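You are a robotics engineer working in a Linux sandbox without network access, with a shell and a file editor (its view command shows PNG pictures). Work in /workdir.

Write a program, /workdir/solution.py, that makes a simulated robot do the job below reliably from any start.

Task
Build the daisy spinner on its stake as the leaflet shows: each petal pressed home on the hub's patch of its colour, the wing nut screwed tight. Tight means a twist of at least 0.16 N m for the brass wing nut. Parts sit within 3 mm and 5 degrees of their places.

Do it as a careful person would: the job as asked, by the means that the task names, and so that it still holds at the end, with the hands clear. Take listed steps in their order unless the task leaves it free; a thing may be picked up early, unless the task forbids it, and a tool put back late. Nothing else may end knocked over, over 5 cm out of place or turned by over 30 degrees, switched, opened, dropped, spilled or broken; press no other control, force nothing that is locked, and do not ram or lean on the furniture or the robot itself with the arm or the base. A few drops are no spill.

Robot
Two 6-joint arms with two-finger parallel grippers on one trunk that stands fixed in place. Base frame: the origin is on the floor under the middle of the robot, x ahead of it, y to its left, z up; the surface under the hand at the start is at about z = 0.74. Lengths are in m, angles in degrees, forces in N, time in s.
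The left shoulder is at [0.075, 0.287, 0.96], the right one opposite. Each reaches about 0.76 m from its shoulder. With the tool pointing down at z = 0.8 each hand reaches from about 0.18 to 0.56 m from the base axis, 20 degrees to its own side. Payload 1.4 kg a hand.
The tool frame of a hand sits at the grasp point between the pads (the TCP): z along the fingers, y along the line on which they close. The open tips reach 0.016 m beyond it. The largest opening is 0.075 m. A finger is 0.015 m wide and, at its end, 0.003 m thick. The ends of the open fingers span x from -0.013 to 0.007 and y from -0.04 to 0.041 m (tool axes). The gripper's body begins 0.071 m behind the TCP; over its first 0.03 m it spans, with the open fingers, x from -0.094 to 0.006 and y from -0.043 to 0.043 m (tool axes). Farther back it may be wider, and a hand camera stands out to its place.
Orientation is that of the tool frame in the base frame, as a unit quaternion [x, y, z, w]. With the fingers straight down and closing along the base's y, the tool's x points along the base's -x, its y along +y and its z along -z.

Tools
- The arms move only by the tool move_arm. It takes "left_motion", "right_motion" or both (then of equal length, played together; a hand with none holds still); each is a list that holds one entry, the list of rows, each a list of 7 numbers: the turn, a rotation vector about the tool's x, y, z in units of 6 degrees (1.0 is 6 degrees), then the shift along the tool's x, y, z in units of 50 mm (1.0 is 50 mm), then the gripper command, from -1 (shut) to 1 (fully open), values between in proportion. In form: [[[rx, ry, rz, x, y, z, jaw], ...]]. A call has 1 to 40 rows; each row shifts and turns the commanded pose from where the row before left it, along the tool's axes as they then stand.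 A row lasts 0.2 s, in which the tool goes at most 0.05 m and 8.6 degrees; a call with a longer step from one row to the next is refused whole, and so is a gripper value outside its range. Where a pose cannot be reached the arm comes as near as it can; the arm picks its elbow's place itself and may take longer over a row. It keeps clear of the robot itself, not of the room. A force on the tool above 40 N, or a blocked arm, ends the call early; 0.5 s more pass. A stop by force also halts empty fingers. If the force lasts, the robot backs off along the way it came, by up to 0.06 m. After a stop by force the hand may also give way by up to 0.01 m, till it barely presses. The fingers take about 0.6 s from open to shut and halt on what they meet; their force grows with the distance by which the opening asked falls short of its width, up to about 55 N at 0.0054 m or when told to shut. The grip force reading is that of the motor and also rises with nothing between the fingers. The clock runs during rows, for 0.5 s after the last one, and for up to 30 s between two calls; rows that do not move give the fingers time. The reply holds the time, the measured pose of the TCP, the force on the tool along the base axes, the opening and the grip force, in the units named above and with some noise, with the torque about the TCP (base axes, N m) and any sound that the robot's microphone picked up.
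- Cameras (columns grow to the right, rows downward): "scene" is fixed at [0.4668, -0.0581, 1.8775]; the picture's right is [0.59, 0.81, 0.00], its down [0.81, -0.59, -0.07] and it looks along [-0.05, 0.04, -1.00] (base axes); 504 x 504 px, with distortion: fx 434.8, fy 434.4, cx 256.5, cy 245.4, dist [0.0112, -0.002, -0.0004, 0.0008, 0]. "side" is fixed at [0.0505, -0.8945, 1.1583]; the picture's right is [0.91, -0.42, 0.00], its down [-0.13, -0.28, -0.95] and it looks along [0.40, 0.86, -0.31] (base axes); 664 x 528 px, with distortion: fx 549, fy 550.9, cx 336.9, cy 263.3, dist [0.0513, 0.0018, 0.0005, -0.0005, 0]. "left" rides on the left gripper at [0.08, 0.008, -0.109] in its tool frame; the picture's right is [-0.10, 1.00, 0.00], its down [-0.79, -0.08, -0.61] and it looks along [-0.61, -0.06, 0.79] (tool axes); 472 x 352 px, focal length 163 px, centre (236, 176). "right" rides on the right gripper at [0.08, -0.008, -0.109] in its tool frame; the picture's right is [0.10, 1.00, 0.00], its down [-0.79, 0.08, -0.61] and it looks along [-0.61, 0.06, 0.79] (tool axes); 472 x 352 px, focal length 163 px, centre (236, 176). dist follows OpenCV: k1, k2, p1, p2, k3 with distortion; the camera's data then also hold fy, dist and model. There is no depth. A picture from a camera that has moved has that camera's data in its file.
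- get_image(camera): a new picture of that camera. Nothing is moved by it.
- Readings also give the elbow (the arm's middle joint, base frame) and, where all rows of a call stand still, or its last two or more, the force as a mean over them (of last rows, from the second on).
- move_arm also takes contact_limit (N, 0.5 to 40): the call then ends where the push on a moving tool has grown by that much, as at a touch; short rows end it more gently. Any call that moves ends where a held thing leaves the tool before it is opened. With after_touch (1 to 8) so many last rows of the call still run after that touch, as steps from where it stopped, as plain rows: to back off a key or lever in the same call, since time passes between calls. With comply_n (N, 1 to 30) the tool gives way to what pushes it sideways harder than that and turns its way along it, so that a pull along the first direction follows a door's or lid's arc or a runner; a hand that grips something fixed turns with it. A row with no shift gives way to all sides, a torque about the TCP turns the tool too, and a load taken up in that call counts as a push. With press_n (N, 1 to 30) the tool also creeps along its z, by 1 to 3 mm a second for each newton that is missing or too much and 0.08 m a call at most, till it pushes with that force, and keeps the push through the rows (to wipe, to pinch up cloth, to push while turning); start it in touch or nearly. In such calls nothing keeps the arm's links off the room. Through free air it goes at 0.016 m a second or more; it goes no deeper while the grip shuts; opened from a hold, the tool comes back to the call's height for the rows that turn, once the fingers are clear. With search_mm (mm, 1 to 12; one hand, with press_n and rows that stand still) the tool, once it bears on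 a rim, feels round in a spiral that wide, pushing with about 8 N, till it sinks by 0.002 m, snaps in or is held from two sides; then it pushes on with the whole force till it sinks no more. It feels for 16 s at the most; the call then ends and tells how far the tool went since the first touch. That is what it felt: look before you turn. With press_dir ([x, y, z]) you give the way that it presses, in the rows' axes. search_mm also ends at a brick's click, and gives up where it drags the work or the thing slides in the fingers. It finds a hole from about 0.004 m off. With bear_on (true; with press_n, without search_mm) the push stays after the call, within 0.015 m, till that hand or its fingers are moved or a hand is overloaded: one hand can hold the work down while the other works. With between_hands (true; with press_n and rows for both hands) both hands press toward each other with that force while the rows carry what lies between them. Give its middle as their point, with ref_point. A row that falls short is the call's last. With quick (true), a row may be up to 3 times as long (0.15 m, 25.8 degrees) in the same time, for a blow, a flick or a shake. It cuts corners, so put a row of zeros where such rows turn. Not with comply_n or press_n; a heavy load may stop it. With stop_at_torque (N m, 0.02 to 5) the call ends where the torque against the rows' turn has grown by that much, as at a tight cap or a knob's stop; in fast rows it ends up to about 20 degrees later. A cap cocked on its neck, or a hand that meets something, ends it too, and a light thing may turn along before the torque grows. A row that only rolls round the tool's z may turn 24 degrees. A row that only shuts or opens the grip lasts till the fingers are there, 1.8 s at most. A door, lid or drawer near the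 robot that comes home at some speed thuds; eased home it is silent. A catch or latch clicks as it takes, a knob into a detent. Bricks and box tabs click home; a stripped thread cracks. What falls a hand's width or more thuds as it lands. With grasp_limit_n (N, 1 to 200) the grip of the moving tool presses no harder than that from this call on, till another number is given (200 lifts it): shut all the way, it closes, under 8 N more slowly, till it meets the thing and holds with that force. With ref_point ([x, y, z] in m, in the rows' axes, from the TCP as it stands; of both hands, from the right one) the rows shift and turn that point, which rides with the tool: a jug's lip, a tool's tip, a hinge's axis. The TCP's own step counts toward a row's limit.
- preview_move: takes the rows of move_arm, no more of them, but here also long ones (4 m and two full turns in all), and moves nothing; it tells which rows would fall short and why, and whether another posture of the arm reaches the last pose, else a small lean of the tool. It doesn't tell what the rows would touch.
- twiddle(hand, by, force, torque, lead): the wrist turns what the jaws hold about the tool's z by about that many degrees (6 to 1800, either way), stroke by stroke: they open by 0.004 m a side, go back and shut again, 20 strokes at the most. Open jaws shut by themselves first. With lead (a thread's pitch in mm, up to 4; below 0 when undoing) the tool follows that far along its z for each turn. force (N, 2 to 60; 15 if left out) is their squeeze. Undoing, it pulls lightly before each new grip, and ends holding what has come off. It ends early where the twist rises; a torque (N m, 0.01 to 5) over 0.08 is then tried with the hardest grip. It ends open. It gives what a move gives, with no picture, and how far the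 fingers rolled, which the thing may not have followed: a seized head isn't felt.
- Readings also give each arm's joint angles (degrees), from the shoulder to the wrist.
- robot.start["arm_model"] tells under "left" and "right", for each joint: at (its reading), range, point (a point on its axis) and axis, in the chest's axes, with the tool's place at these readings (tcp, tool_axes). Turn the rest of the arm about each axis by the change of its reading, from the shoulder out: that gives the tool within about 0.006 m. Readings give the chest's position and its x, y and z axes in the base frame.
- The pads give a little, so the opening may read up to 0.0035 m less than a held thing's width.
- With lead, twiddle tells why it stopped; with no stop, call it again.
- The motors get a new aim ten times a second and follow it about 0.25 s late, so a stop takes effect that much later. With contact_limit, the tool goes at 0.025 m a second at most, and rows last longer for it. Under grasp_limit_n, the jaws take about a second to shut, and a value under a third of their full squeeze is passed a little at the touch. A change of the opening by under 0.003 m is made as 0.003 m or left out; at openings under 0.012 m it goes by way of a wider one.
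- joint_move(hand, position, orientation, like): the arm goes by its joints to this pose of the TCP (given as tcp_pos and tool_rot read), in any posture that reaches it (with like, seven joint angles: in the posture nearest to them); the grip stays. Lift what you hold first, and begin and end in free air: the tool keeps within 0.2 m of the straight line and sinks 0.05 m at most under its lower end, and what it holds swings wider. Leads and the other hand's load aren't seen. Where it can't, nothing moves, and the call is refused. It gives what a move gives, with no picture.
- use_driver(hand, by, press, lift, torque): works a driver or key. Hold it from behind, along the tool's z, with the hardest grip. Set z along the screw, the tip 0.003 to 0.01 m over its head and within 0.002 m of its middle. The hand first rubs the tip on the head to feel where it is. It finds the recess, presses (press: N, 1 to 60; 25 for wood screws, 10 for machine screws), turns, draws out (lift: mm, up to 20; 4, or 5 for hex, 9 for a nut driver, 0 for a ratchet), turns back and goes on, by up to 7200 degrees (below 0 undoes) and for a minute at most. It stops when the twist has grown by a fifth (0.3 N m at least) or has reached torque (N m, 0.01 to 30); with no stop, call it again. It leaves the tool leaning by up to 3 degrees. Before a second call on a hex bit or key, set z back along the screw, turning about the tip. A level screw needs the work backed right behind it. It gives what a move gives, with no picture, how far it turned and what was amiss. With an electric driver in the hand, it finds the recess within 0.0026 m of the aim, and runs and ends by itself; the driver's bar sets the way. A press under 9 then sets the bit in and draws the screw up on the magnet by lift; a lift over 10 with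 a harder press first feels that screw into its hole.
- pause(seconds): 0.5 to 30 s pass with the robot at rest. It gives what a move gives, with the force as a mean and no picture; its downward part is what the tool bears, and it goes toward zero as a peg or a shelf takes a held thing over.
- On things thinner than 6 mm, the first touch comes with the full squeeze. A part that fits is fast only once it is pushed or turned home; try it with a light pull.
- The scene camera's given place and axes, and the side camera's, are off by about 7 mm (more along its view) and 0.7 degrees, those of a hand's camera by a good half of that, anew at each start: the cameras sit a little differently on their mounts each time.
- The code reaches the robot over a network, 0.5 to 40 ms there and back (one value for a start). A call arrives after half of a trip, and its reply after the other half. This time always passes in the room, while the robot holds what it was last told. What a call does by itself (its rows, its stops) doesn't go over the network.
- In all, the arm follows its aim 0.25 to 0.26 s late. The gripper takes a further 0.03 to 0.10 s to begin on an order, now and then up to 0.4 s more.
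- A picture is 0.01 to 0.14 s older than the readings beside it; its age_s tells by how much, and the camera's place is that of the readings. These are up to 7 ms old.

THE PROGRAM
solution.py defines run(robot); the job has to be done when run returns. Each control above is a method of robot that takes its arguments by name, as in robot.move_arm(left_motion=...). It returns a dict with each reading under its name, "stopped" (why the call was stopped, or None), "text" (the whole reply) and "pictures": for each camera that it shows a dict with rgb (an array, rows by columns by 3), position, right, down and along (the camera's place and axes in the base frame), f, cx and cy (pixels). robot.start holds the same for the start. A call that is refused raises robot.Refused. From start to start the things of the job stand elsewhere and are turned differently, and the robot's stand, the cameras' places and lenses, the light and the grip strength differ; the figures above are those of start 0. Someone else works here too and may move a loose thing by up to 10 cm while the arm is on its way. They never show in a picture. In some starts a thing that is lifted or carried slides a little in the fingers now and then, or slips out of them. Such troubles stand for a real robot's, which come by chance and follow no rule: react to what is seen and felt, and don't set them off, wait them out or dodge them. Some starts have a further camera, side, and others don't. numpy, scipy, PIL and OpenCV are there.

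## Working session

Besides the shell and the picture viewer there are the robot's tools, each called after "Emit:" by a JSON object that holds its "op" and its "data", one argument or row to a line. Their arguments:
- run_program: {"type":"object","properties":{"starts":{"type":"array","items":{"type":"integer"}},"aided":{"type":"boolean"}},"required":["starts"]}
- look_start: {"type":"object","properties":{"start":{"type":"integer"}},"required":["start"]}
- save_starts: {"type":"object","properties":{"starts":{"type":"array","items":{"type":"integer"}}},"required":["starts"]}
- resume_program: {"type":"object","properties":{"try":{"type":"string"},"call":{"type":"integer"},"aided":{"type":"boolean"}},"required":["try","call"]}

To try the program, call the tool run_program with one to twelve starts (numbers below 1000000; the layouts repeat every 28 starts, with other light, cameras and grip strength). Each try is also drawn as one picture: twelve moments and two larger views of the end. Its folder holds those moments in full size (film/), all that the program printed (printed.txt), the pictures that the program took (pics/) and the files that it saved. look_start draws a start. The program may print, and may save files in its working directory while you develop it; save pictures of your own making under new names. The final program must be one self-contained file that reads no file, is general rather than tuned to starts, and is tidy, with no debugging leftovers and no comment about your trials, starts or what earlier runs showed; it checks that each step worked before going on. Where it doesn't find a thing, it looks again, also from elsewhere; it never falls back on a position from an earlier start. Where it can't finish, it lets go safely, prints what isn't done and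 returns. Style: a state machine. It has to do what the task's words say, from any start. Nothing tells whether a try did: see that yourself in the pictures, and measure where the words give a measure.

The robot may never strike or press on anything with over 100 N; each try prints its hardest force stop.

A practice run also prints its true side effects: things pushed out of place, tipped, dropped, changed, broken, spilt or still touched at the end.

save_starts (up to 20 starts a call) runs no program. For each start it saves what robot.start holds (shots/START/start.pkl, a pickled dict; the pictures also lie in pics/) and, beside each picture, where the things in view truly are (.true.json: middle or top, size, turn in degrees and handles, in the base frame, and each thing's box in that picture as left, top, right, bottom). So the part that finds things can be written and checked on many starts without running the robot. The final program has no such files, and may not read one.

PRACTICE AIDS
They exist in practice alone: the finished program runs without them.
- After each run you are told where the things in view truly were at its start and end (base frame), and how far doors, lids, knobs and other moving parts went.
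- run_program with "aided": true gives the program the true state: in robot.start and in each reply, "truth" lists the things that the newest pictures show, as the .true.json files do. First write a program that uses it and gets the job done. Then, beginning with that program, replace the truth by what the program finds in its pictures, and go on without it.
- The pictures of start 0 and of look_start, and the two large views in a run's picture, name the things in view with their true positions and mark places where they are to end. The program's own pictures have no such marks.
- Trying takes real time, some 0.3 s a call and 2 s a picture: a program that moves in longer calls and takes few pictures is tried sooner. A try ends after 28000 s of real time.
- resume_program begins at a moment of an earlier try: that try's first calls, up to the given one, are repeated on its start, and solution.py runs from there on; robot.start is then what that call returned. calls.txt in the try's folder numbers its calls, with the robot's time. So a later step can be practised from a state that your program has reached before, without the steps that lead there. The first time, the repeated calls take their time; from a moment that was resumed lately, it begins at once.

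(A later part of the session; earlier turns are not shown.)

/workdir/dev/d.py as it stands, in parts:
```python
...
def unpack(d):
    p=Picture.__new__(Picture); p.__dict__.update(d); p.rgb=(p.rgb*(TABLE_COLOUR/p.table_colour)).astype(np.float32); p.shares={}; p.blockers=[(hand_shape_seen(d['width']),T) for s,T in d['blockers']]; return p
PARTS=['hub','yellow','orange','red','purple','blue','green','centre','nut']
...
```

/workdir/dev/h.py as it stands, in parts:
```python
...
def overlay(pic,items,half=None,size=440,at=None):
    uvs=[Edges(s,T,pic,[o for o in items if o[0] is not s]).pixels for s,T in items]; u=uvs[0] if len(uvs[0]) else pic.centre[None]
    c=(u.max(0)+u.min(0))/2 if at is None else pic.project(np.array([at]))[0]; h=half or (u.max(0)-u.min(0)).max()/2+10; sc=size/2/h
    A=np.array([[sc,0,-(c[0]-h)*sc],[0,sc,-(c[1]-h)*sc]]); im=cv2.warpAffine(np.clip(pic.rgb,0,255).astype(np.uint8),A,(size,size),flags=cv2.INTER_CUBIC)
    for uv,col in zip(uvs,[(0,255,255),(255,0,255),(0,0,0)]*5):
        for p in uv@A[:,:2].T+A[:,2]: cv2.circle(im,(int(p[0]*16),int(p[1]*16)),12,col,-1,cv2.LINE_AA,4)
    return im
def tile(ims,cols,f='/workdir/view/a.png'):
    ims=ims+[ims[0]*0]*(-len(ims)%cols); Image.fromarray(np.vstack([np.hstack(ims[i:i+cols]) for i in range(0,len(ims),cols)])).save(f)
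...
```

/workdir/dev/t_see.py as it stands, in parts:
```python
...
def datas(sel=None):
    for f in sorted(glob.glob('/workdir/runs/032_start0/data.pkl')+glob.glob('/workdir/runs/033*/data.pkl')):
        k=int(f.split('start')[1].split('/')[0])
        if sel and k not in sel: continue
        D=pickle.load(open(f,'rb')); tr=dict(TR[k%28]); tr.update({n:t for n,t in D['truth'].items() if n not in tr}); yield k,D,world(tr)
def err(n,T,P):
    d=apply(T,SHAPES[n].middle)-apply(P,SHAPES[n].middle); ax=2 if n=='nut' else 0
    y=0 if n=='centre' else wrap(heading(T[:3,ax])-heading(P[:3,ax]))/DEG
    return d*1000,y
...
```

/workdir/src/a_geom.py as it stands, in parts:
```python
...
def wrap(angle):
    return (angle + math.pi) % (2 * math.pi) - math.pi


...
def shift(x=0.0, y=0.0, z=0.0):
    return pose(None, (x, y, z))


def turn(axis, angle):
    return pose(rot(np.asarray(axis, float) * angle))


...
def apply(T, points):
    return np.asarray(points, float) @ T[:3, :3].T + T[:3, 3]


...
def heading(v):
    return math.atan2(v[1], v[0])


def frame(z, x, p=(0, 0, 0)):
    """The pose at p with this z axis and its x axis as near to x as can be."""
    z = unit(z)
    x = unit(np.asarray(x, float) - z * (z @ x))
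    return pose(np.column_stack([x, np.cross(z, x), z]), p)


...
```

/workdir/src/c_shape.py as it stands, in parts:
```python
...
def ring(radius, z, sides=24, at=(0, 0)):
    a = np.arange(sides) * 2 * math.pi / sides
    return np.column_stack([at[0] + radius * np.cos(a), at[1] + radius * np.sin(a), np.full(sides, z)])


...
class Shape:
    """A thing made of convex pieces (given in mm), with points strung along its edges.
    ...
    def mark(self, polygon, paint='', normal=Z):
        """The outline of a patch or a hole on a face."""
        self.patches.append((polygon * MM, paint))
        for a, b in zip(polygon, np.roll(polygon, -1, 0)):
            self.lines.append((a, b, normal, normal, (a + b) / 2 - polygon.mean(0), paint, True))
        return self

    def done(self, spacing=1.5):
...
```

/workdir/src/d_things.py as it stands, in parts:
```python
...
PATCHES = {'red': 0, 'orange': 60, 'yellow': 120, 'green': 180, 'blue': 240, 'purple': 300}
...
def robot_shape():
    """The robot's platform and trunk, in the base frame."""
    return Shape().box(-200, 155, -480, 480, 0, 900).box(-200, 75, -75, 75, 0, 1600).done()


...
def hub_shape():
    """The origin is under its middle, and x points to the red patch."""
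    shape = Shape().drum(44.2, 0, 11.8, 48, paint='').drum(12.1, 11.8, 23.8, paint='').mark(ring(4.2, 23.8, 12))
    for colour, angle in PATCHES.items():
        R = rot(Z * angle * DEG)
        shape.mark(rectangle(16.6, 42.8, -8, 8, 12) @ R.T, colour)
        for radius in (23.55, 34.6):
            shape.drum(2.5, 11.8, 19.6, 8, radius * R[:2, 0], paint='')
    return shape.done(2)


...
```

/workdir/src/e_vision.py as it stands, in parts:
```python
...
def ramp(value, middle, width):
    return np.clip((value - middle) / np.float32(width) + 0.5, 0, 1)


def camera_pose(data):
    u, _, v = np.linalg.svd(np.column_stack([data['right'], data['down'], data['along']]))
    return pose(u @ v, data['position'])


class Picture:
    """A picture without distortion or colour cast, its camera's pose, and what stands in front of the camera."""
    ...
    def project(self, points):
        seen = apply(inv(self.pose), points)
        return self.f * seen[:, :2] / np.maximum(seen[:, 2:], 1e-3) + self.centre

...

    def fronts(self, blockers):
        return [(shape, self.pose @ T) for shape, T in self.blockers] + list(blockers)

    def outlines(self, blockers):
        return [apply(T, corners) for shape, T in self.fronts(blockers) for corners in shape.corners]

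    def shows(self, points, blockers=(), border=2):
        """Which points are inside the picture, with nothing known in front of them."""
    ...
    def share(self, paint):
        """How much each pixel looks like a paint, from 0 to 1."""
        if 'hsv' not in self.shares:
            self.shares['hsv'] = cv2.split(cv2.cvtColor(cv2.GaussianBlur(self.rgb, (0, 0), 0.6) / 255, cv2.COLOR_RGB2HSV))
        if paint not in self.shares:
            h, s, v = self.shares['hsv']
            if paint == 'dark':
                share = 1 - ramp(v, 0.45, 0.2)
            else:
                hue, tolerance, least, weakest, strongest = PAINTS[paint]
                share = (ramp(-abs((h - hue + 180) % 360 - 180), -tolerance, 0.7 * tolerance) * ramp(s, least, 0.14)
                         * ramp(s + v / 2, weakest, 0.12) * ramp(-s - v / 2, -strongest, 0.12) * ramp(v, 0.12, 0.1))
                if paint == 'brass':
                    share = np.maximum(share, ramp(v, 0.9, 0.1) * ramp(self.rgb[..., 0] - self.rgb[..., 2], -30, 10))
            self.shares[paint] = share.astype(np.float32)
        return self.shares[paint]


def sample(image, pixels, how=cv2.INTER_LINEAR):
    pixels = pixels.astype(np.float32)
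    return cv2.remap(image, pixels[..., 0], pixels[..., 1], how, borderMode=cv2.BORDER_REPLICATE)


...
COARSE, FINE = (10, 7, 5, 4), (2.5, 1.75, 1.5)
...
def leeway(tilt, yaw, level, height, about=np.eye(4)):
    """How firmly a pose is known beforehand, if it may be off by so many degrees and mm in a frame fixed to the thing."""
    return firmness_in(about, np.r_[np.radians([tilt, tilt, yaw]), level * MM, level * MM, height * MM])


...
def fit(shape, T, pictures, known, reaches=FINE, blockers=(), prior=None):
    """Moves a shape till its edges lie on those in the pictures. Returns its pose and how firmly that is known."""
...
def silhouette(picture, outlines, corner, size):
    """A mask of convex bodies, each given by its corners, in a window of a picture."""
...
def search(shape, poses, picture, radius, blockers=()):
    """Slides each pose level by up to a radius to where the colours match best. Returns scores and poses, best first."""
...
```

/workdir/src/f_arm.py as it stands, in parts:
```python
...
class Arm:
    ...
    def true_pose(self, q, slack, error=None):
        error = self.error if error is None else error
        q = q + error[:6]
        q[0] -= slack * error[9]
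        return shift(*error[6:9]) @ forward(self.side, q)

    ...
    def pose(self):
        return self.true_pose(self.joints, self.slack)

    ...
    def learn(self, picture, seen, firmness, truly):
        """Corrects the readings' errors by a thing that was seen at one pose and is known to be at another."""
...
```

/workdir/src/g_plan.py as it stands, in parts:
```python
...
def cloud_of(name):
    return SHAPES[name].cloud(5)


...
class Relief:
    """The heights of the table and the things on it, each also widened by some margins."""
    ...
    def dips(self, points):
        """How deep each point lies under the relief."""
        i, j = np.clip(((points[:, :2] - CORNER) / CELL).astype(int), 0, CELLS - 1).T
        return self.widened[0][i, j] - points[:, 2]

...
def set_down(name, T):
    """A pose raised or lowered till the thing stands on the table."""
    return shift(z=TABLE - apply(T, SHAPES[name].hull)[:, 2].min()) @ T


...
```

View /workdir/view/a.png

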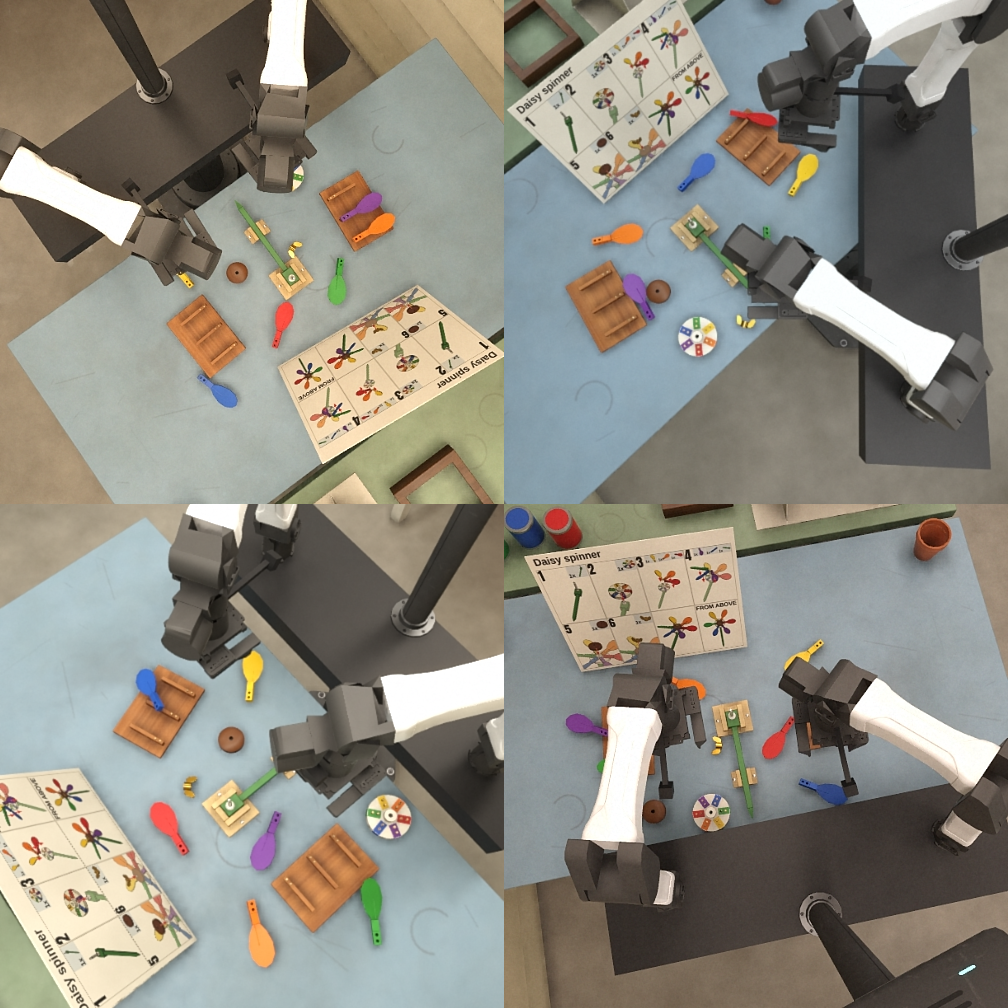

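```bash
cd /workdir; python3 - <<'E'
import re
s=open('src/d_things.py').read()
s=s.replace("return Shape().box(-200, 155, -480, 480, 0, 900).box(-200, 75, -75, 75, 0, 1600).done()","return Shape().box(-200, 155, -480, 480, 870, 900).box(-200, 75, -75, 75, 900, 1600).done()")
s=s.replace("""    for colour, angle in PATCHES.items():
        R = rot(Z * angle * DEG)
        shape.mark(""","""    shape.patches.append((shape.corners[0], 'white'))
    for colour, angle in PATCHES.items():
        R = rot(Z * angle * DEG)
        shape.mark(""")
open('src/d_things.py','w').write(s)
E
cat > dev/t4.py <<'E'
__name__='x'
exec(open('/workdir/dev/t_see.py').read())
def hsv(p,pts):
    c=sample(p.rgb,p.project(pts)[None])[0]; return np.median(cv2.cvtColor(c[None]/255,cv2.COLOR_RGB2HSV)[0],0)
for k,D,W in datas():
    p=Picture(D['scene'],camera_pose(D['scene'])); a=np.radians(np.arange(30,390,60)); pts=apply(W['hub'],np.c_[0.033*np.cos(a),0.033*np.sin(a),0*a+0.012])
    # register overview by the white blob
    u=p.project(apply(W['hub'],[[0,0,0.012]]))[0].astype(int); w=cv2.cvtColor(p.rgb[u[1]-22:u[1]+22,u[0]-22:u[0]+22]/255,cv2.COLOR_RGB2HSV).reshape(-1,3); w=w[np.argsort(-(w[:,2]-w[:,1]))[:300]]
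    print(k,'over',np.median(w,0),'views',[hsv(unpack(d),pts) for d in D['views']['hub']],[hsv(unpack(d),pts) for d in D['cal']['left'][:1]])
E
python3 dev/t4.py
```

```text
0 over [64.51  0.07  0.89] views [array([28.55,  0.17,  0.85], dtype=float32), array([26.98,  0.15,  0.84], dtype=float32)] [array([203.99,   0.1 ,   0.57], dtype=float32)]
30 over [27.77  0.16  1.  ] views [array([26.96,  0.19,  0.97], dtype=float32), array([25.94,  0.17,  1.03], dtype=float32)] [array([23.46,  0.66,  0.59], dtype=float32)]
32 over [119.45   0.03   0.88] views [array([46.09,  0.09,  0.93], dtype=float32), array([29.14,  0.16,  0.82], dtype=float32)] [array([198.55,   0.09,   0.64], dtype=float32)]
33 over [29.02  0.15  0.9 ] views [array([29.13,  0.16,  0.84], dtype=float32), array([28.73,  0.17,  0.91], dtype=float32)] [array([23.55,  0.67,  0.52], dtype=float32)]
35 over [29.68  0.1   0.94] views [array([27.77,  0.14,  0.96], dtype=float32), array([28.56,  0.15,  0.86], dtype=float32)] [array([34.54,  0.27,  0.81], dtype=float32)]
36 over [63.84  0.04  0.87] views [array([29.84,  0.17,  0.93], dtype=float32), array([32.11,  0.14,  0.84], dtype=float32)] [array([152.96,   0.19,   0.6 ], dtype=float32)]
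37 over [28.27  0.17  0.96] views [array([28.32,  0.18,  0.9 ], dtype=float32), array([203.22,   0.12,   0.61], dtype=float32)] [array([23.67,  0.69,  0.77], dtype=float32)]
38 over [30.61  0.13  0.96] views [array([27.34,  0.18,  0.87], dtype=float32), array([28.01,  0.15,  1.04], dtype=float32)] [array([115.77,   0.37,   0.69], dtype=float32)]
39 over [27.45  0.14  1.02] views [array([27.75,  0.19,  0.91], dtype=float32), array([28.48,  0.16,  0.91], dtype=float32)] [array([202.04,   0.1 ,   0.58], dtype=float32)]
46 over [7.41 0.06 0.82] views [array([29.89,  0.16,  0.86], dtype=float32), array([28.95,  0.15,  0.85], dtype=float32)] [array([203.11,   0.09,   0.63], dtype=float32)]
47 over [26.45  0.14  1.04] views [array([26.81,  0.16,  0.93], dtype=float32), array([29.51,  0.17,  0.85], dtype=float32)] [array([112.47,   0.13,   0.79], dtype=float32)]
51 over [114.04   0.04   0.92] views [array([29.33,  0.16,  0.91], dtype=float32), array([29.86,  0.13,  0.88], dtype=float32)] [array([35.86,  0.13,  0.97], dtype=float32)]
52 over [28.46  0.13  0.91] views [array([29.29,  0.18,  0.82], dtype=float32), array([31.81,  0.17,  0.82], dtype=float32)] [array([201.58,   0.11,   0.55], dtype=float32)]
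```

```bash
cd /workdir; python3 - <<'E'
s=open('src/e_vision.py').read()
s=s.replace("""                share = 1 - ramp(v, 0.45, 0.2)
""","""                share = 1 - ramp(v, 0.45, 0.2)
            elif paint == 'white':
                share = ramp(v, 0.73, 0.1) * ramp(-s, -0.28, 0.1) * ramp(self.rgb[..., 0] - self.rgb[..., 2], -12, 10)
""")
open('src/e_vision.py','w').write(s)
E
cat > src/h_scene.py <<'E'
# --------------------------------------------------------- what lies where

RACKS = ('left rack', 'right rack')
STAND = 'stake in its cradle'
LOOSE = (*RACKS, 'hub', *PATCHES, 'centre', 'nut')
GRID_STEP = 0.005
GRID = np.stack(np.meshgrid(np.arange(0.15, 0.76, GRID_STEP), np.arange(-0.58, 0.58, GRID_STEP), TABLE + 0.012,
                            indexing='ij'), 3)[:, :, 0]
# The point of each thing around which its colours are densest, the width of that spot (mm), and those colours.
SPOTS = {STAND: ((-90, 0, 15), 30, ('green', 'pine')), 'hub': ((0, 0, 12), 22, ('white',)),
         'centre': ((0, 0, 12), 14, ('brown',)), 'nut': ((0, 0, 11), 8, ('brass',)),
         **dict.fromkeys(RACKS, ((0, 0, 7), 35, ('wood',))), **{colour: ((72, 0, 7), 14, (colour,)) for colour in PATCHES}}
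ON_TABLE, ANYHOW, NEARLY = leeway(0.05, 10, 20, 0.2), leeway(12, 12, 12, 8), leeway(2, 3, 3, 1)
LIKE = 0.45


def flat(x, y, yaw):
    return pose(rot(Z * yaw), (x, y, 0))


def spot_of(name, T):
    return apply(T, np.array(SPOTS[name][0]) * MM)


def postures(name, spot):
    """The ways in which a thing may lie with its coloured spot over a point of the table."""
    if name == 'nut':
        lies = [(90, range(0, 360, 15)), (0, range(0, 180, 15))]
    elif name in PATCHES:
        lies = [(-13, range(0, 360, 12)), (35, range(0, 360, 12))]
    else:
        lies = [(0, {'centre': [0], 'hub': range(0, 360, 15), STAND: range(-88, 89, 4)}.get(name, range(0, 180, 9)))]
    poses = []
    for roll, yaws in lies:
        T = set_down(name, turn(X, roll * DEG))
        poses += [flat(*spot[:2], yaw * DEG) @ shift(*-spot_of(name, T)[:2]) @ T for yaw in yaws]
    return poses


def distinct(guesses, count):
    """The best of some scored poses, leaving out those that are close to a better one."""
    kept = []
    for _, T in sorted(guesses, key=lambda guess: -guess[0]):
        if len(kept) < count and all(gap(T, other)[0] > 0.02 or gap(T, other)[1] > 35 * DEG for other in kept):
            kept.append(T)
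    return kept


def at_rest(name, T):
    """The pose of a thing that lies on the bare table about as it does at T."""
    if name == 'nut' and T[2, 2] < 0.7:
        R = frame(T[:3, 2] * (1, 1, 0), T[:3, 0])[:3, :3]
    else:
        R = rot(Z * heading(T[:3, 0])) @ rot(X * (-13 * DEG if name in PATCHES else 0))
    middle = SHAPES[name].middle
    return set_down(name, pose(R, apply(T, middle) - R @ middle))


class Scene:
    """Where the things are. The frame is the base's, as far as the cradle's first sighting tells."""

    def __init__(self):
        self.places = {'robot': np.eye(4)}

    def without(self, *names):
        return {name: T for name, T in self.places.items() if name not in names}

    def shapes(self, *without):
        return [(SHAPES[name], T) for name, T in self.without(*without).items()]

    def near(self, name, point, within):
        """The other things that come this near to a point."""
        return [other for other, T in self.without(name, 'robot').items()
                if np.linalg.norm(apply(T, SHAPES[other].middle) - point) < within + SHAPES[other].radius]

    def fronts(self, name, T):
        """The things that could hide a part of a thing."""
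        others = self.near(name, apply(T, SHAPES[name].middle), SHAPES[name].radius + 0.03)
        others = [other for other in others if other not in RACKS and (name != STAND or other not in ('stake', 'cradle'))]
        return [(SHAPES[other], self.places[other]) for other in ['robot', *others]]

    def masks(self, name):
        """The things that could hide a thing or pass for it, short of those that it may lie on."""
        kinds = {'robot', 'leaflet', 'hub'} | (set() if name == STAND else {'stake'})
        if name in ('centre', 'nut'):
            kinds |= {*PATCHES, *RACKS, 'centre'} | ({'cradle'} if name == 'nut' else set())
        elif name in RACKS:
            kinds |= set(RACKS)
        return [(SHAPES[other], T) for other, T in self.without(name).items() if other in kinds]

    def colour_spots(self, name, pictures, count):
        """The places on the table where some pictures show most of a thing's colours."""
        _, width, paints = SPOTS[name]
        width *= MM / GRID_STEP
        sums, seen = [0] * len(paints), 0
        for picture in pictures:
            covered = cv2.dilate(silhouette(picture, picture.outlines(self.masks(name)), (0, 0), picture.size), np.ones((3, 3)))
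            pixels = picture.project(GRID.reshape(-1, 3)).reshape(*GRID.shape[:2], 2)
            inside = ((pixels > 0) & (pixels < picture.size - 1)).all(2)
            weight = inside * (sample(covered, pixels, cv2.INTER_NEAREST) == 0) * picture.detail(GRID) ** 2
            sums = [total + weight * sample(picture.share(paint), pixels) for total, paint in zip(sums, paints)]
            seen = seen + weight
        density = np.prod([cv2.GaussianBlur(total / (seen + 1e-9), (0, 0), width) for total in sums], axis=0)
        peaks = np.flatnonzero((density == ndimage.maximum_filter(density, 2 * int(1.5 * width) + 1))
                               & (density > 0.02 ** len(paints)))
        return GRID.reshape(-1, 3)[peaks[np.argsort(-density.flat[peaks])][:count]]

    def witnesses(self, points, pictures, count):
        """The pictures that show some points best."""
        merits = [picture.shows(points, self.shapes(*LOOSE, 'stake', 'cradle')).mean() ** 2 * picture.detail(points).mean()
                  for picture in pictures]
        return [pictures[k] for k in np.argsort(merits)[::-1][:count] if merits[k] > 0]

    def raised(self, name, T, eye):
        """A pose moved toward the eye till the thing no longer dips into a rack."""
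        relief = Relief({other: self.places[other] for other in RACKS if other in self.places and name not in RACKS})
        sight = eye - apply(T, SHAPES[name].middle)
        return shift(*sight / sight[2] * max(0.0, np.quantile(relief.dips(apply(T, cloud_of(name))), 0.85))) @ T

    def likeness(self, name, T, pictures):
        """How well some pictures bear out a pose, and the largest part of the outline that one of them could show."""
        scores, parts = np.array([likeness(SHAPES[name], T, picture, self.fronts(name, T)) for picture in pictures]).T
        return float(scores @ parts / (parts.sum() + 0.05)), float(parts.max())

    def refine(self, name, T, pictures, reaches=COARSE[1:] + FINE):
        """Fits a thing to some pictures, taking it to lie on the table where it seems to."""
        shape, fronts = SHAPES[name], self.fronts(name, T)
        about = shift(*shape.middle)
        if name not in (*RACKS, STAND):
            T = fit(shape, T, pictures, leeway(12, 12, 12, 8 if len(pictures) > 1 else 1, about), reaches, fronts)[0]
            rest, reaches = at_rest(name, T), FINE
            if abs(apply(T, shape.middle) - apply(rest, shape.middle))[2] > 0.004 or gap(T, rest)[1] > 14 * DEG:
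                return T
            T = rest
        upright = about @ pose(T[:3, :3].T)
        return fit(shape, T, pictures, leeway(0.05 if name in (*RACKS, STAND) else 3, 10, 20, 0.4, upright), reaches, fronts)[0]

    def find(self, name, pictures, spots, radius):
        """The best score and pose of a thing whose coloured spot is near one of some points."""
        guesses, options = [], [(0.0, None)]
        for spot in spots:
            for picture in self.witnesses(ring(SHAPES[name].radius / 2, 0, 6) + spot, pictures, 1):
                found = search(SHAPES[name], postures(name, spot), picture, radius, self.masks(name))
                guesses += [(score, self.raised(name, T, picture.pose[:3, 3])) for score, T in found[:6]]
        for T in distinct(guesses, 4):
            witnesses = self.witnesses(apply(T, SHAPES[name].hull[::5]), pictures, 3)
            if witnesses:
                T = self.refine(name, T, witnesses)
                score, part = self.likeness(name, T, witnesses)
                options.append((score * min(1, part / 0.4), T))
        return max(options, key=lambda option: option[0])
E
python3 - <<'E'
s=open('/workdir/src/e_vision.py').read()
s=s.replace("""    def fronts(self, blockers):""","""    def detail(self, points):
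        \"\"\"About how many pixels a metre of the table takes at these points.\"\"\"
        sights = self.pose[:3, 3] - points
        return self.f * np.sqrt(abs(sights[..., 2])) / np.linalg.norm(sights, axis=-1) ** 1.5

    def fronts(self, blockers):""")
open('/workdir/src/e_vision.py','w').write(s)
E
cat > dev/t5.py <<'E'
__name__='x'
exec(open('/workdir/dev/t_see.py').read())
mode=sys.argv[1]; sel=eval(sys.argv[2]) if len(sys.argv)>2 else None
for k,D,W in datas(sel):
    p=Picture(D['scene'],camera_pose(D['scene'])); sc=Scene(); out=[]; t0=time.time(); W[STAND]=W['stake']
    s,T=sc.find(STAND,[p],sc.colour_spots(STAND,[p],3),0.06)
    if T is None: print(k,'no stake'); continue
    d,y=err(STAND,T,W['stake']); out.append('sta %.2f %.0f,%.0f'%(s,np.hypot(*d[:2]),y))
    p.pose=W['stake']@inv(T)@p.pose; sc.places['stake']=sc.places['cradle']=W['stake']
    n='leaflet'; T=sc.places['stake']@shift(0.17)
    for r in (0.2,0.05): s,T=search(SHAPES[n],[T@turn(Z,y*DEG) for y in range(-9,10,3)],p,r,sc.masks(n))[0]
    sc.places[n]=fit(SHAPES[n],T,[p],leeway(0.05,5,30,0.2),COARSE)[0]
    pics=[p] if mode=='o' else [unpack(D['cal'][h][i]) for h in SIDES for i in (0,1,2)]
    for n in LOOSE:
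        s,T=sc.find(n,pics,sc.colour_spots(n,pics if mode!='b' else pics+[p],3),0.025)
        if T is None: out.append(n+' NONE'); continue
        if s>0.3: sc.places[n]=T
        m=n if n not in RACKS else min([r for r in RACKS if r in W],key=lambda r:gap(W[r],T)[0])
        if m in W:
            d,y=err(n,T,W[m]); y=wrap(2*y*DEG)/2/DEG if n in RACKS else y; bad=np.hypot(*d[:2])>(15 if mode=='o' else 6) or abs(y)>15
            out.append('%s %.2f'%(n[:3],s)+(' !%.0f,%.0f,%.0f'%(np.hypot(*d[:2]),d[2],y) if bad else ''))
        else: out.append('%s %.2f?'%(n[:3],s))
    print(k,'%.1fs'%(time.time()-t0),'|'.join(out),flush=True)
E
(python3 dev/t5.py o > /tmp/o.txt 2>&1 &) ; python3 dev/t5.py b > /tmp/b.txt 2>&1; cat /tmp/o.txt /tmp/b.txt
```

```text
0 4.3s sta 0.72 9,-0|lef 0.90|rig 0.43 !34,-0,1|hub 0.71|red 0.89|ora 0.88|yel 0.84|gre 0.84|blu 0.84|pur 0.88|cen 0.95|nut 0.84
30 4.3s sta 0.76 9,-1|lef 0.80|rig 0.79|hub 0.73|red 0.86|ora 0.87|yel 0.85|gre 0.86|blu 0.82|pur 0.80|cen 0.93|nut 0.85
32 4.6s sta 0.71 25,-0|lef 0.84|rig 0.65|hub 0.62|red 0.69|ora 0.53|yel 0.79|gre 0.84|blu 0.84|pur 0.86|cen 0.93|nut 0.51 !4,4,40
33 4.3s sta 0.67 11,-0|lef 0.87|rig 0.69|hub 0.66|red 0.87|ora 0.87|yel 0.81|gre 0.86|blu 0.87|pur 0.88|cen 0.93|nut 0.78
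35 4.2s sta 0.73 5,-0|lef 0.87|rig 0.69|hub 0.74|red 0.87|ora 0.79|yel 0.86|gre 0.82|blu 0.86|pur 0.83|cen 0.94|nut 0.88
36 4.3s sta 0.71 6,0|lef 0.81|rig 0.75|hub 0.62|red 0.86|ora 0.65|yel 0.78|gre 0.78|blu 0.87|pur 0.82|cen 0.89|nut 0.50 !5,4,169
37 4.7s sta 0.77 7,0|lef 0.92|rig 0.82|hub 0.77|red 0.87|ora 0.89|yel 0.88|gre 0.87|blu 0.88|pur 0.81|cen 0.91|nut 0.83
38 4.4s sta 0.73 8,-0|lef 0.84|rig 0.81|hub 0.75|red 0.88|ora 0.85|yel 0.83|gre 0.86|blu 0.87 !5,-9,-19|pur 0.87|cen 0.94|nut 0.88
39 4.5s sta 0.74 16,1|lef 0.84|rig 0.83|hub 0.71|red 0.87|ora 0.84|yel 0.74|gre 0.85|blu 0.81|pur 0.82|cen 0.77|nut 0.84
46 3.9s sta 0.70 20,-1|lef 0.86|rig 0.79|hub 0.61|red 0.87|ora 0.64 !4,4,-17|yel 0.68|gre 0.86|blu 0.86|pur 0.83|cen 0.94|nut 0.84
47 4.8s sta 0.79 10,0|lef 0.80|rig 0.51 !21,0,0|hub 0.74|red 0.83|ora 0.89|yel 0.85|gre 0.86|blu 0.88|pur 0.88|cen 0.91|nut 0.87
51 3.7s sta 0.76 11,0|lef 0.79|rig 0.77|hub 0.67|red 0.87|ora 0.80|yel 0.88|gre 0.86|blu 0.89|pur 0.86|cen 0.94|nut 0.88
52 4.3s sta 0.80 5,0|lef 0.90|rig 0.74|hub 0.70|red 0.88|ora 0.84|yel 0.89|gre 0.85|blu 0.88|pur 0.83|cen 0.94|nut 0.83
0 6.8s sta 0.72 9,-0|lef 0.74|rig 0.45 !21,0,-1|hub 0.74|red 0.85|ora 0.64 !12,-8,-0|yel 0.77|gre 0.78|blu 0.66|pur 0.77|cen 0.90|nut 0.78
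30 7.3s sta 0.76 9,-1|lef 0.80|rig 0.73|hub 0.71|red 0.83|ora 0.85|yel 0.74 !12,7,10|gre 0.80|blu 0.86|pur 0.76|cen 0.86|nut 0.75
32 8.9s sta 0.71 25,-0|lef 0.76|rig 0.64|hub 0.01 !281,-0,69|red 0.64 !14,9,-10|ora 0.72|yel 0.66|gre 0.84|blu 0.83|pur 0.79|cen 0.90|nut 0.84
33 7.1s sta 0.67 11,-0|lef 0.75|rig 0.70|hub 0.37 !8,5,-1|red 0.81|ora 0.66|yel 0.54 !46,18,-166|gre 0.70 !9,6,1|blu 0.79|pur 0.71|cen 0.88|nut 0.67
35 7.5s sta 0.73 5,-0|lef 0.73|rig 0.57|hub 0.71|red 0.70|ora 0.75|yel 0.68|gre 0.78|blu 0.74|pur 0.75|cen 0.91|nut 0.75
36 6.7s sta 0.71 6,0|lef 0.84|rig 0.77|hub 0.76|red 0.77|ora 0.71|yel 0.35 !24,-5,164|gre 0.66 !8,4,-3|blu 0.81|pur 0.83|cen 0.92|nut 0.75
37 8.7s sta 0.77 7,0|lef 0.84|rig 0.81|hub 0.06 !207,-0,-176|red 0.48 !42,-1,178|ora 0.88|yel 0.90|gre 0.76|blu 0.86|pur 0.82|cen 0.87|nut 0.81
38 8.3s sta 0.73 8,-0|lef 0.83|rig 0.77|hub 0.59|red 0.81|ora 0.76|yel 0.83|gre 0.80|blu 0.51 !27,-7,131|pur 0.86|cen 0.84|nut 0.81
39 6.8s sta 0.74 16,1|lef 0.80|rig 0.78|hub 0.74|red 0.82|ora 0.80|yel 0.87|gre 0.81 !8,7,3|blu 0.85|pur 0.83|cen 0.76|nut 0.85
46 6.7s sta 0.70 20,-1|lef 0.82|rig 0.65|hub 0.69|red 0.78|ora 0.44 !2,-2,157|yel 0.69|gre 0.75|blu 0.88|pur 0.81|cen 0.84 !6,0,0|nut 0.70
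47 7.9s sta 0.79 10,0|lef 0.87|rig 0.73|hub 0.76|red 0.81|ora 0.66|yel 0.83|gre 0.82|blu 0.85|pur 0.80 !8,6,0|cen 0.84|nut 0.76
51 7.2s sta 0.76 11,0|lef 0.87|rig 0.75|hub 0.73|red 0.53 !12,-2,-9|ora 0.81|yel 0.52 !41,10,-163|gre 0.84 !8,7,1|blu 0.86|pur 0.88|cen 0.90|nut 0.80
52 9.3s sta 0.80 5,0|lef 0.76|rig 0.74|hub 0.06 !445,-0,35|red 0.85|ora 0.85|yel 0.76|gre 0.82|blu 0.87|pur 0.78|cen 0.91|nut 0.77
```

```bash
cd /workdir; python3 - <<'E'
s=open('/workdir/src/h_scene.py').read()
s=s.replace("""            kinds |= set(RACKS)
""","""            kinds |= {*PATCHES, *RACKS}
""")
s=s.replace("LOOSE = (*RACKS, 'hub', *PATCHES, 'centre', 'nut')","LOOSE = ('hub', *PATCHES, *RACKS, 'centre', 'nut')")
s=s.replace("""    def find(self, name, pictures, spots, radius):
        \"\"\"The best score and pose of a thing whose coloured spot is near one of some points.\"\"\"
        guesses, options = [], [(0.0, None)]
""","""    def find(self, name, pictures, spots, radius):
        \"\"\"The best score and pose of a thing whose coloured spot is near one of some points.\"\"\"
        guesses = []
""")
s=s[:s.index("        for T in distinct(guesses, 4):")]+'''        return max((self.weigh(name, T, pictures) for T in distinct(guesses, 4)), key=lambda option: option[0], default=(0.0, None))

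    def weigh(self, name, T, pictures):
        """The score of a guess and its pose, once it is fitted to the pictures that show it best."""
        witnesses = self.witnesses(apply(T, SHAPES[name].hull[::5]), pictures, 3)
        if not witnesses:
            return 0.0, T
        T = self.refine(name, T, witnesses)
        score, part = self.likeness(name, T, witnesses)
        return score * min(1, part / 0.4), T

    def in_view(self, name, pictures):
        """Whether a thing's last place is well in view."""
        T = self.places[name]
        points = apply(T, SHAPES[name].hull[::5])
        return any(picture.shows(points, self.fronts(name, T)).mean() > 0.6 and picture.detail(points).mean() > 300
                   for picture in pictures)

    def update(self, name, pictures, thorough=False):
        """Finds a thing in some pictures, at its last place or else anywhere; forgets it if it has gone."""
        options = [(0.0, None)]
        if name in self.places:
            T = self.places[name]
            for picture in self.witnesses(apply(T, SHAPES[name].hull[::5]), pictures, 1):
                options += [self.weigh(name, moved, pictures)
                            for _, moved in search(SHAPES[name], [T], picture, 0.02, self.masks(name))]
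            if thorough or options[-1][0] < WELL_SEEN:
                options.append(self.find(name, pictures, [spot_of(name, T)], 0.025))
        if max(score for score, _ in options) < WELL_SEEN:
            options.append(self.find(name, pictures, self.colour_spots(name, pictures, 3), 0.025))
        score, T = max(options, key=lambda option: option[0])
        if score >= SEEN:
            self.places[name] = T
        else:
            self.places.pop(name, None)
        return score

    def find_stand(self, pictures):
        """Finds the stake in its cradle and the leaflet behind it."""
        score, T = self.find(STAND, pictures, self.colour_spots(STAND, pictures, 3), 0.06)
        if score >= SEEN:
            self.places['stake'] = self.places['cradle'] = T
            shape, T = SHAPES['leaflet'], T @ shift(0.17)
            for radius in (0.2, 0.05):
                guesses = [T @ turn(Z, yaw * DEG) for yaw in range(-9, 10, 3)]
                T = (search(shape, guesses, pictures[0], radius, self.masks('leaflet')) or [(0, T)])[0][1]
            self.places['leaflet'] = fit(shape, T, pictures, leeway(0.05, 5, 30, 0.2), COARSE)[0]
        return score

    def survey(self, names, pictures):
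        """Finds things anew; the petals once more when the racks that they may lie on are known."""
        for name in names:
            self.update(name, pictures)
        for name in set(names) & set(PATCHES) & set(self.places):
            T = self.places[name]
            if set(RACKS) & set(self.near(name, spot_of(name, T), 0.03)):
                self.places[name] = self.raised(name, T, pictures[0].pose[:3, 3])
'''
s=s.replace("ON_TABLE, ANYHOW, NEARLY = leeway(0.05, 10, 20, 0.2), leeway(12, 12, 12, 8), leeway(2, 3, 3, 1)\nLIKE = 0.45","SEEN, WELL_SEEN = 0.4, 0.62")
open('/workdir/src/h_scene.py','w').write(s)
E
cat > dev/t5.py <<'E'
__name__='x'
exec(open('/workdir/dev/t_see.py').read())
sel=eval(sys.argv[1]) if len(sys.argv)>1 else None
ims=[]
for k,D,W in datas(sel):
    p=Picture(D['scene'],camera_pose(D['scene'])); sc=Scene(); out=[]; t0=time.time()
    s=sc.find_stand([p]); off=W['stake']@inv(sc.places['stake']); p.pose=off@p.pose
    for n in ('stake','cradle','leaflet'): sc.places[n]=off@sc.places[n]
    sc.survey(LOOSE,[p]); t1=time.time()-t0
    for n in RACKS:
        m=min([r for r in RACKS if r in W],key=lambda r:gap(W[r],sc.places[n])[0]); out.append('%.0f'%np.hypot(*err(n,sc.places[n],W[m])[0][:2]))
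    for n in PARTS:
        pics=[unpack(d) for d in D['views'][n]]; s=sc.update(n,pics,True)
        if n not in sc.places: out.append('%s LOST %.2f'%(n,s)); continue
        T=sc.places[n]; d,y=err(n,T,W[n]); bad=np.hypot(*d[:2])>3 or abs(d[2])>2.5 or abs(y)>4 or s<0.62
        out.append('%s %.2f'%(n[:3],s)+(' !%.0f,%.0f,%.0f'%(np.hypot(*d[:2]),d[2],y) if bad else ''))
        if bad:
            for q in pics: im=overlay(q,[(SHAPES[n],T)],size=220); cv2.putText(im,'%d %s'%(k,n),(2,14),0,0.5,(255,255,255)); ims.append(im)
    print(k,'%.1f %.1fs'%(t1,time.time()-t0),'|'.join(out),flush=True)
if ims: tile(ims[:48],8)
E
python3 dev/t5.py
```

```text
0 4.6 10.6s 1|23|hub 0.59 !5,1,-0|yel 0.58 !5,0,-0|ora 0.75|red 0.69|pur 0.70|blu 0.81 !5,1,-1|gre 0.80|cen 0.81|nut 0.69
30 4.3 9.5s 3|3|hub 0.57 !3,5,1|yel 0.89 !4,1,0|ora 0.75|red 0.86|pur 0.70 !3,4,-2|blu 0.64|gre 0.72 !4,5,-1|cen 0.92|nut 0.79 !5,1,-1
32 4.5 9.1s 2|3|hub 0.66 !3,1,0|yel 0.72 !5,7,0|ora 0.81|red 0.78 !6,3,-0|pur 0.77|blu 0.83 !4,1,-1|gre 0.62 !4,1,-1|cen 0.69|nut 0.68
33 4.5 11.5s 1|1|hub 0.58 !4,4,0|yel 0.78 !5,2,9|ora 0.61 !3,0,-0|red 0.64|pur 0.60 !2,3,-1|blu 0.77|gre 0.70 !4,2,-0|cen 0.68|nut 0.50 !1,1,-1
35 4.2 8.3s 3|1|hub 0.73 !4,6,-0|yel 0.82|ora 0.74 !4,3,0|red 0.66|pur 0.75 !4,4,-0|blu 0.79|gre 0.84 !5,1,-0|cen 0.66|nut 0.77 !4,1,-0
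36 4.7 11.7s 1|2|hub 0.59 !5,1,-0|yel 0.75 !4,5,-2|ora 0.54 !3,1,-1|red 0.62 !4,0,-0|pur 0.77 !4,1,0|blu 0.79 !3,-0,-7|gre 0.78 !3,3,-0|cen 0.79|nut 0.64
37 4.9 10.4s 1|2|hub 0.48 !3,0,-0|yel 0.85|ora 0.63 !4,1,-1|red 0.77 !0,6,0|pur 0.71|blu 0.84|gre 0.85|cen 0.80|nut 0.76
38 4.4 9.9s 1|2|hub 0.83 !4,1,0|yel 0.80 !3,0,-1|ora 0.58 !2,1,-1|red 0.78 !4,1,-1|pur 0.80|blu 0.79 !4,1,-18|gre 0.67 !3,-1,1|cen 0.76|nut 0.76
39 4.8 9.0s 2|2|hub 0.67 !4,5,0|yel 0.74 !4,3,11|ora 0.79 !4,2,0|red 0.76|pur 0.80 !3,4,-0|blu 0.78|gre 0.85 !4,1,-0|cen 0.82 !5,0,0|nut 0.76
46 4.1 10.1s 2|0|hub 0.58 !4,0,0|yel 0.63 !5,2,-0|orange LOST 0.40|red 0.76 !6,2,-0|pur 0.69|blu 0.79 !3,1,-1|gre 0.65|cen 0.77 !7,0,0|nut 0.56 !4,1,1
47 4.6 9.3s 2|31|hub 0.78 !4,2,0|yel 0.87|ora 0.59 !3,1,-1|red 0.73 !4,1,1|pur 0.78|blu 0.76|gre 0.85|cen 0.79|nut 0.75
51 3.9 8.1s 1|2|hub 0.72 !3,1,0|yel 0.85 !6,1,0|ora 0.81 !2,3,-0|red 0.77|pur 0.83|blu 0.84|gre 0.77|cen 0.49 !4,0,0|nut 0.81
52 4.2 8.0s 0|1|hub 0.65 !3,5,-1|yel 0.74 !3,-0,1|ora 0.69|red 0.79|pur 0.76|blu 0.78 !5,1,-1|gre 0.75 !2,4,0|cen 0.74 !4,1,0|nut 0.64
```

View /workdir/view/a.png

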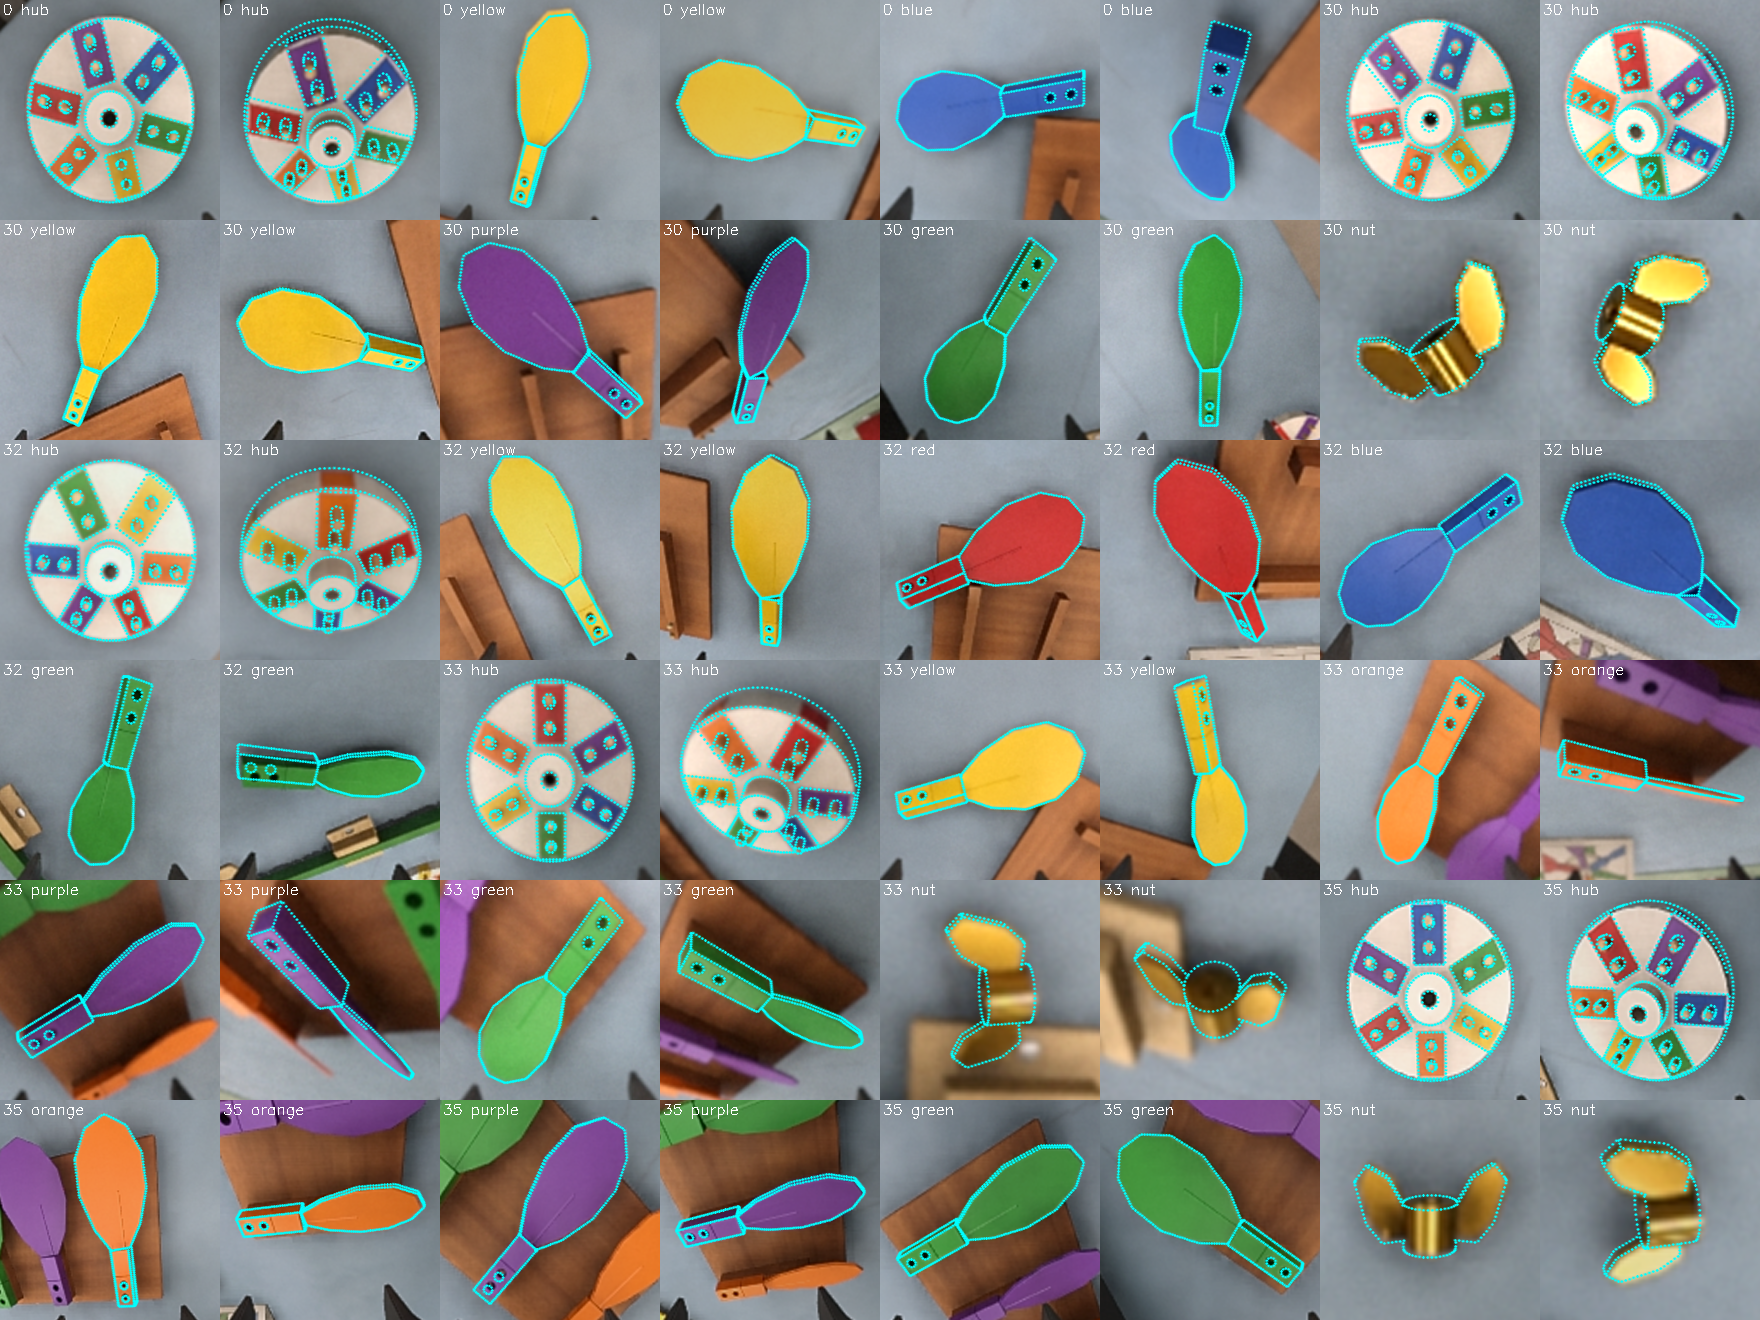

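```bash
cd /workdir; cat > dev/t6.py <<'E'
__name__='x'
exec(open('/workdir/dev/t_see.py').read())
class FA(Arm):
    def __init__(s,side,mount): s.side=side; s.error=USUAL_ERROR.copy(); s.mount=mount; s.sightings=[]
sel=eval(sys.argv[1]) if len(sys.argv)>1 else None
for k,D,W in datas(sel):
  for h in SIDES:
    cal=[unpack(d) for d in D['cal'][h]]; a=FA(h,inv(cal[0].blockers[0][1])); C=W['cradle']
    for p in cal:
        T=fit(SHAPES[STAND],C,[p],leeway(4,4,15,15),COARSE[2:])[0]; T,F=fit(SHAPES['cradle'],T,[p],leeway(4,4,15,15),FINE,[(SHAPES['stake'],T)]); m=a.learn(p,T,F,C)
    e0=a.error.copy(); m0=np.linalg.norm(m,axis=1); out=[]
    sc=Scene(); sc.places.update(W)
    for n in PARTS:
        if (W[n][1,3]>0.02)!=(h=='left'): continue
        pics=[unpack(d) for d in D['views'][n]]
        for p in pics: p.pose=a.true_pose(p.joints,p.slack)@a.mount
        ab=shift(*SHAPES[n].middle); T=W[n]
        T=search(SHAPES[n],[T],pics[0],0.02)[0][1]
        T=fit(SHAPES[n],T,pics,leeway(12,12,12,8,ab),COARSE+FINE,sc.fronts(n,T))[0]; d,y=err(n,T,W[n]); l0=sc.likeness(n,T,pics)[0]
        if l0<0.45: out.append(n[:3]+' -'); continue
        R=at_rest(n,T); 
        if abs(apply(R,SHAPES[n].middle)[2]-apply(W[n],SHAPES[n].middle)[2])>0.003 or gap(R,T)[1]>8*DEG: out.append('%s up %.0f,%.0f'%(n[:3],np.hypot(*d[:2]),d[2])); continue
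        for p in pics:
            S,F=fit(SHAPES[n],T,[p],leeway(6,6,10,10,ab),FINE+FINE,sc.fronts(n,T))
            up=ab@pose(R[:3,:3].T)
            F=np.linalg.inv(np.linalg.inv(F)+np.linalg.inv(leeway(1.5,2,float(sys.argv[2]),0.3,up))); m=a.learn(p,S,F,R)
        T=fit(SHAPES[n],R,pics,leeway(12,12,12,8,ab),COARSE[2:]+FINE,sc.fronts(n,T))[0]; d2,y=err(n,T,W[n]); l1=sc.likeness(n,T,pics)[0]
        out.append('%s %.0f,%.0f %.2f>%.0f,%.0f %.2f'%(n[:3],np.hypot(*d[:2]),d[2],l0,np.hypot(*d2[:2]),d2[2],l1))
    print(k,h[0],'cal %.1f>%.1f'%(np.sqrt(np.mean(m0**2)),np.sqrt(np.mean(np.sum(m[:7]**2,1)))),'|'.join(out),flush=True)
E
python3 dev/t6.py "[0,30,32,35,36,46,52]" 3
```

```text
0 l cal 2.2>2.3 hub 4,4 0.66>4,3 0.66|ora up 0,1|pur up 2,1|gre 1,2 0.81>1,2 0.81|nut 1,2 0.69>1,2 0.70
0 r cal 2.0>2.0 yel 5,-3 0.70>5,-2 0.74|red 3,2 0.72>3,2 0.74|blu 5,1 0.80>5,1 0.80|cen 2,1 0.81>2,1 0.82
30 l cal 2.8>2.9 hub 3,5 0.57>4,4 0.60|ora 2,2 0.73>2,2 0.74|pur up 3,4|blu 1,2 0.75>1,2 0.75|gre 4,5 0.71>4,5 0.71
30 r cal 2.0>2.0 yel 4,0 0.89>4,1 0.90|red 0,1 0.85>0,1 0.86|cen 2,2 0.94>2,1 0.95|nut 5,1 0.80>5,2 0.80
32 l cal 2.1>2.2 hub 3,1 0.66>3,1 0.66|pur 1,0 0.77>1,1 0.77|cen 2,1 0.66>2,1 0.66|nut 2,1 0.68>2,1 0.68
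32 r cal 1.8>1.9 yel 5,7 0.72>5,5 0.73|ora 3,2 0.80>3,2 0.81|red up 6,2|blu 4,1 0.87>4,1 0.88|gre 3,4 0.77>3,4 0.77
35 l cal 2.4>2.5 hub 4,6 0.73>4,5 0.74|yel 2,1 0.83>2,1 0.84|ora up 4,2|red 2,3 0.83>1,3 0.84|pur up 4,3|gre up 5,0
35 r cal 2.7>2.8 blu 3,0 0.79>3,1 0.77|cen 4,4 0.63>4,3 0.66|nut 5,2 0.77>5,2 0.78
36 l cal 2.1>2.3 hub 4,4 0.74>4,3 0.74|ora 3,3 0.62>3,2 0.64|pur up 5,1|gre up 3,2|nut 0,3 0.80>0,3 0.81
36 r cal 2.1>2.2 yel up 3,5|red 3,3 0.71>3,3 0.72|blu up 3,-0|cen 1,1 0.84>1,1 0.85
46 l cal 2.5>2.6 hub 3,4 0.59>3,4 0.59|ora up 0,-2|pur 2,2 0.84>2,2 0.84|gre 2,4 0.72>2,5 0.71
46 r cal 2.9>2.9 yel 5,4 0.71>5,4 0.71|red 6,3 0.80>6,3 0.81|blu 4,2 0.79>4,2 0.79|cen 7,3 0.82>7,2 0.84|nut 4,3 0.68>4,3 0.68
52 l cal 2.9>3.0 hub 3,5 0.65>3,4 0.65|ora 0,3 0.69>0,3 0.70|pur up 0,2|gre up 4,3|cen 5,2 0.81>5,2 0.83|nut 2,3 0.75>2,3 0.76
52 r cal 2.2>2.3 yel 2,-1 0.81>2,-1 0.81|red 3,2 0.80>3,3 0.79|blu 6,3 0.79>6,3 0.79
```

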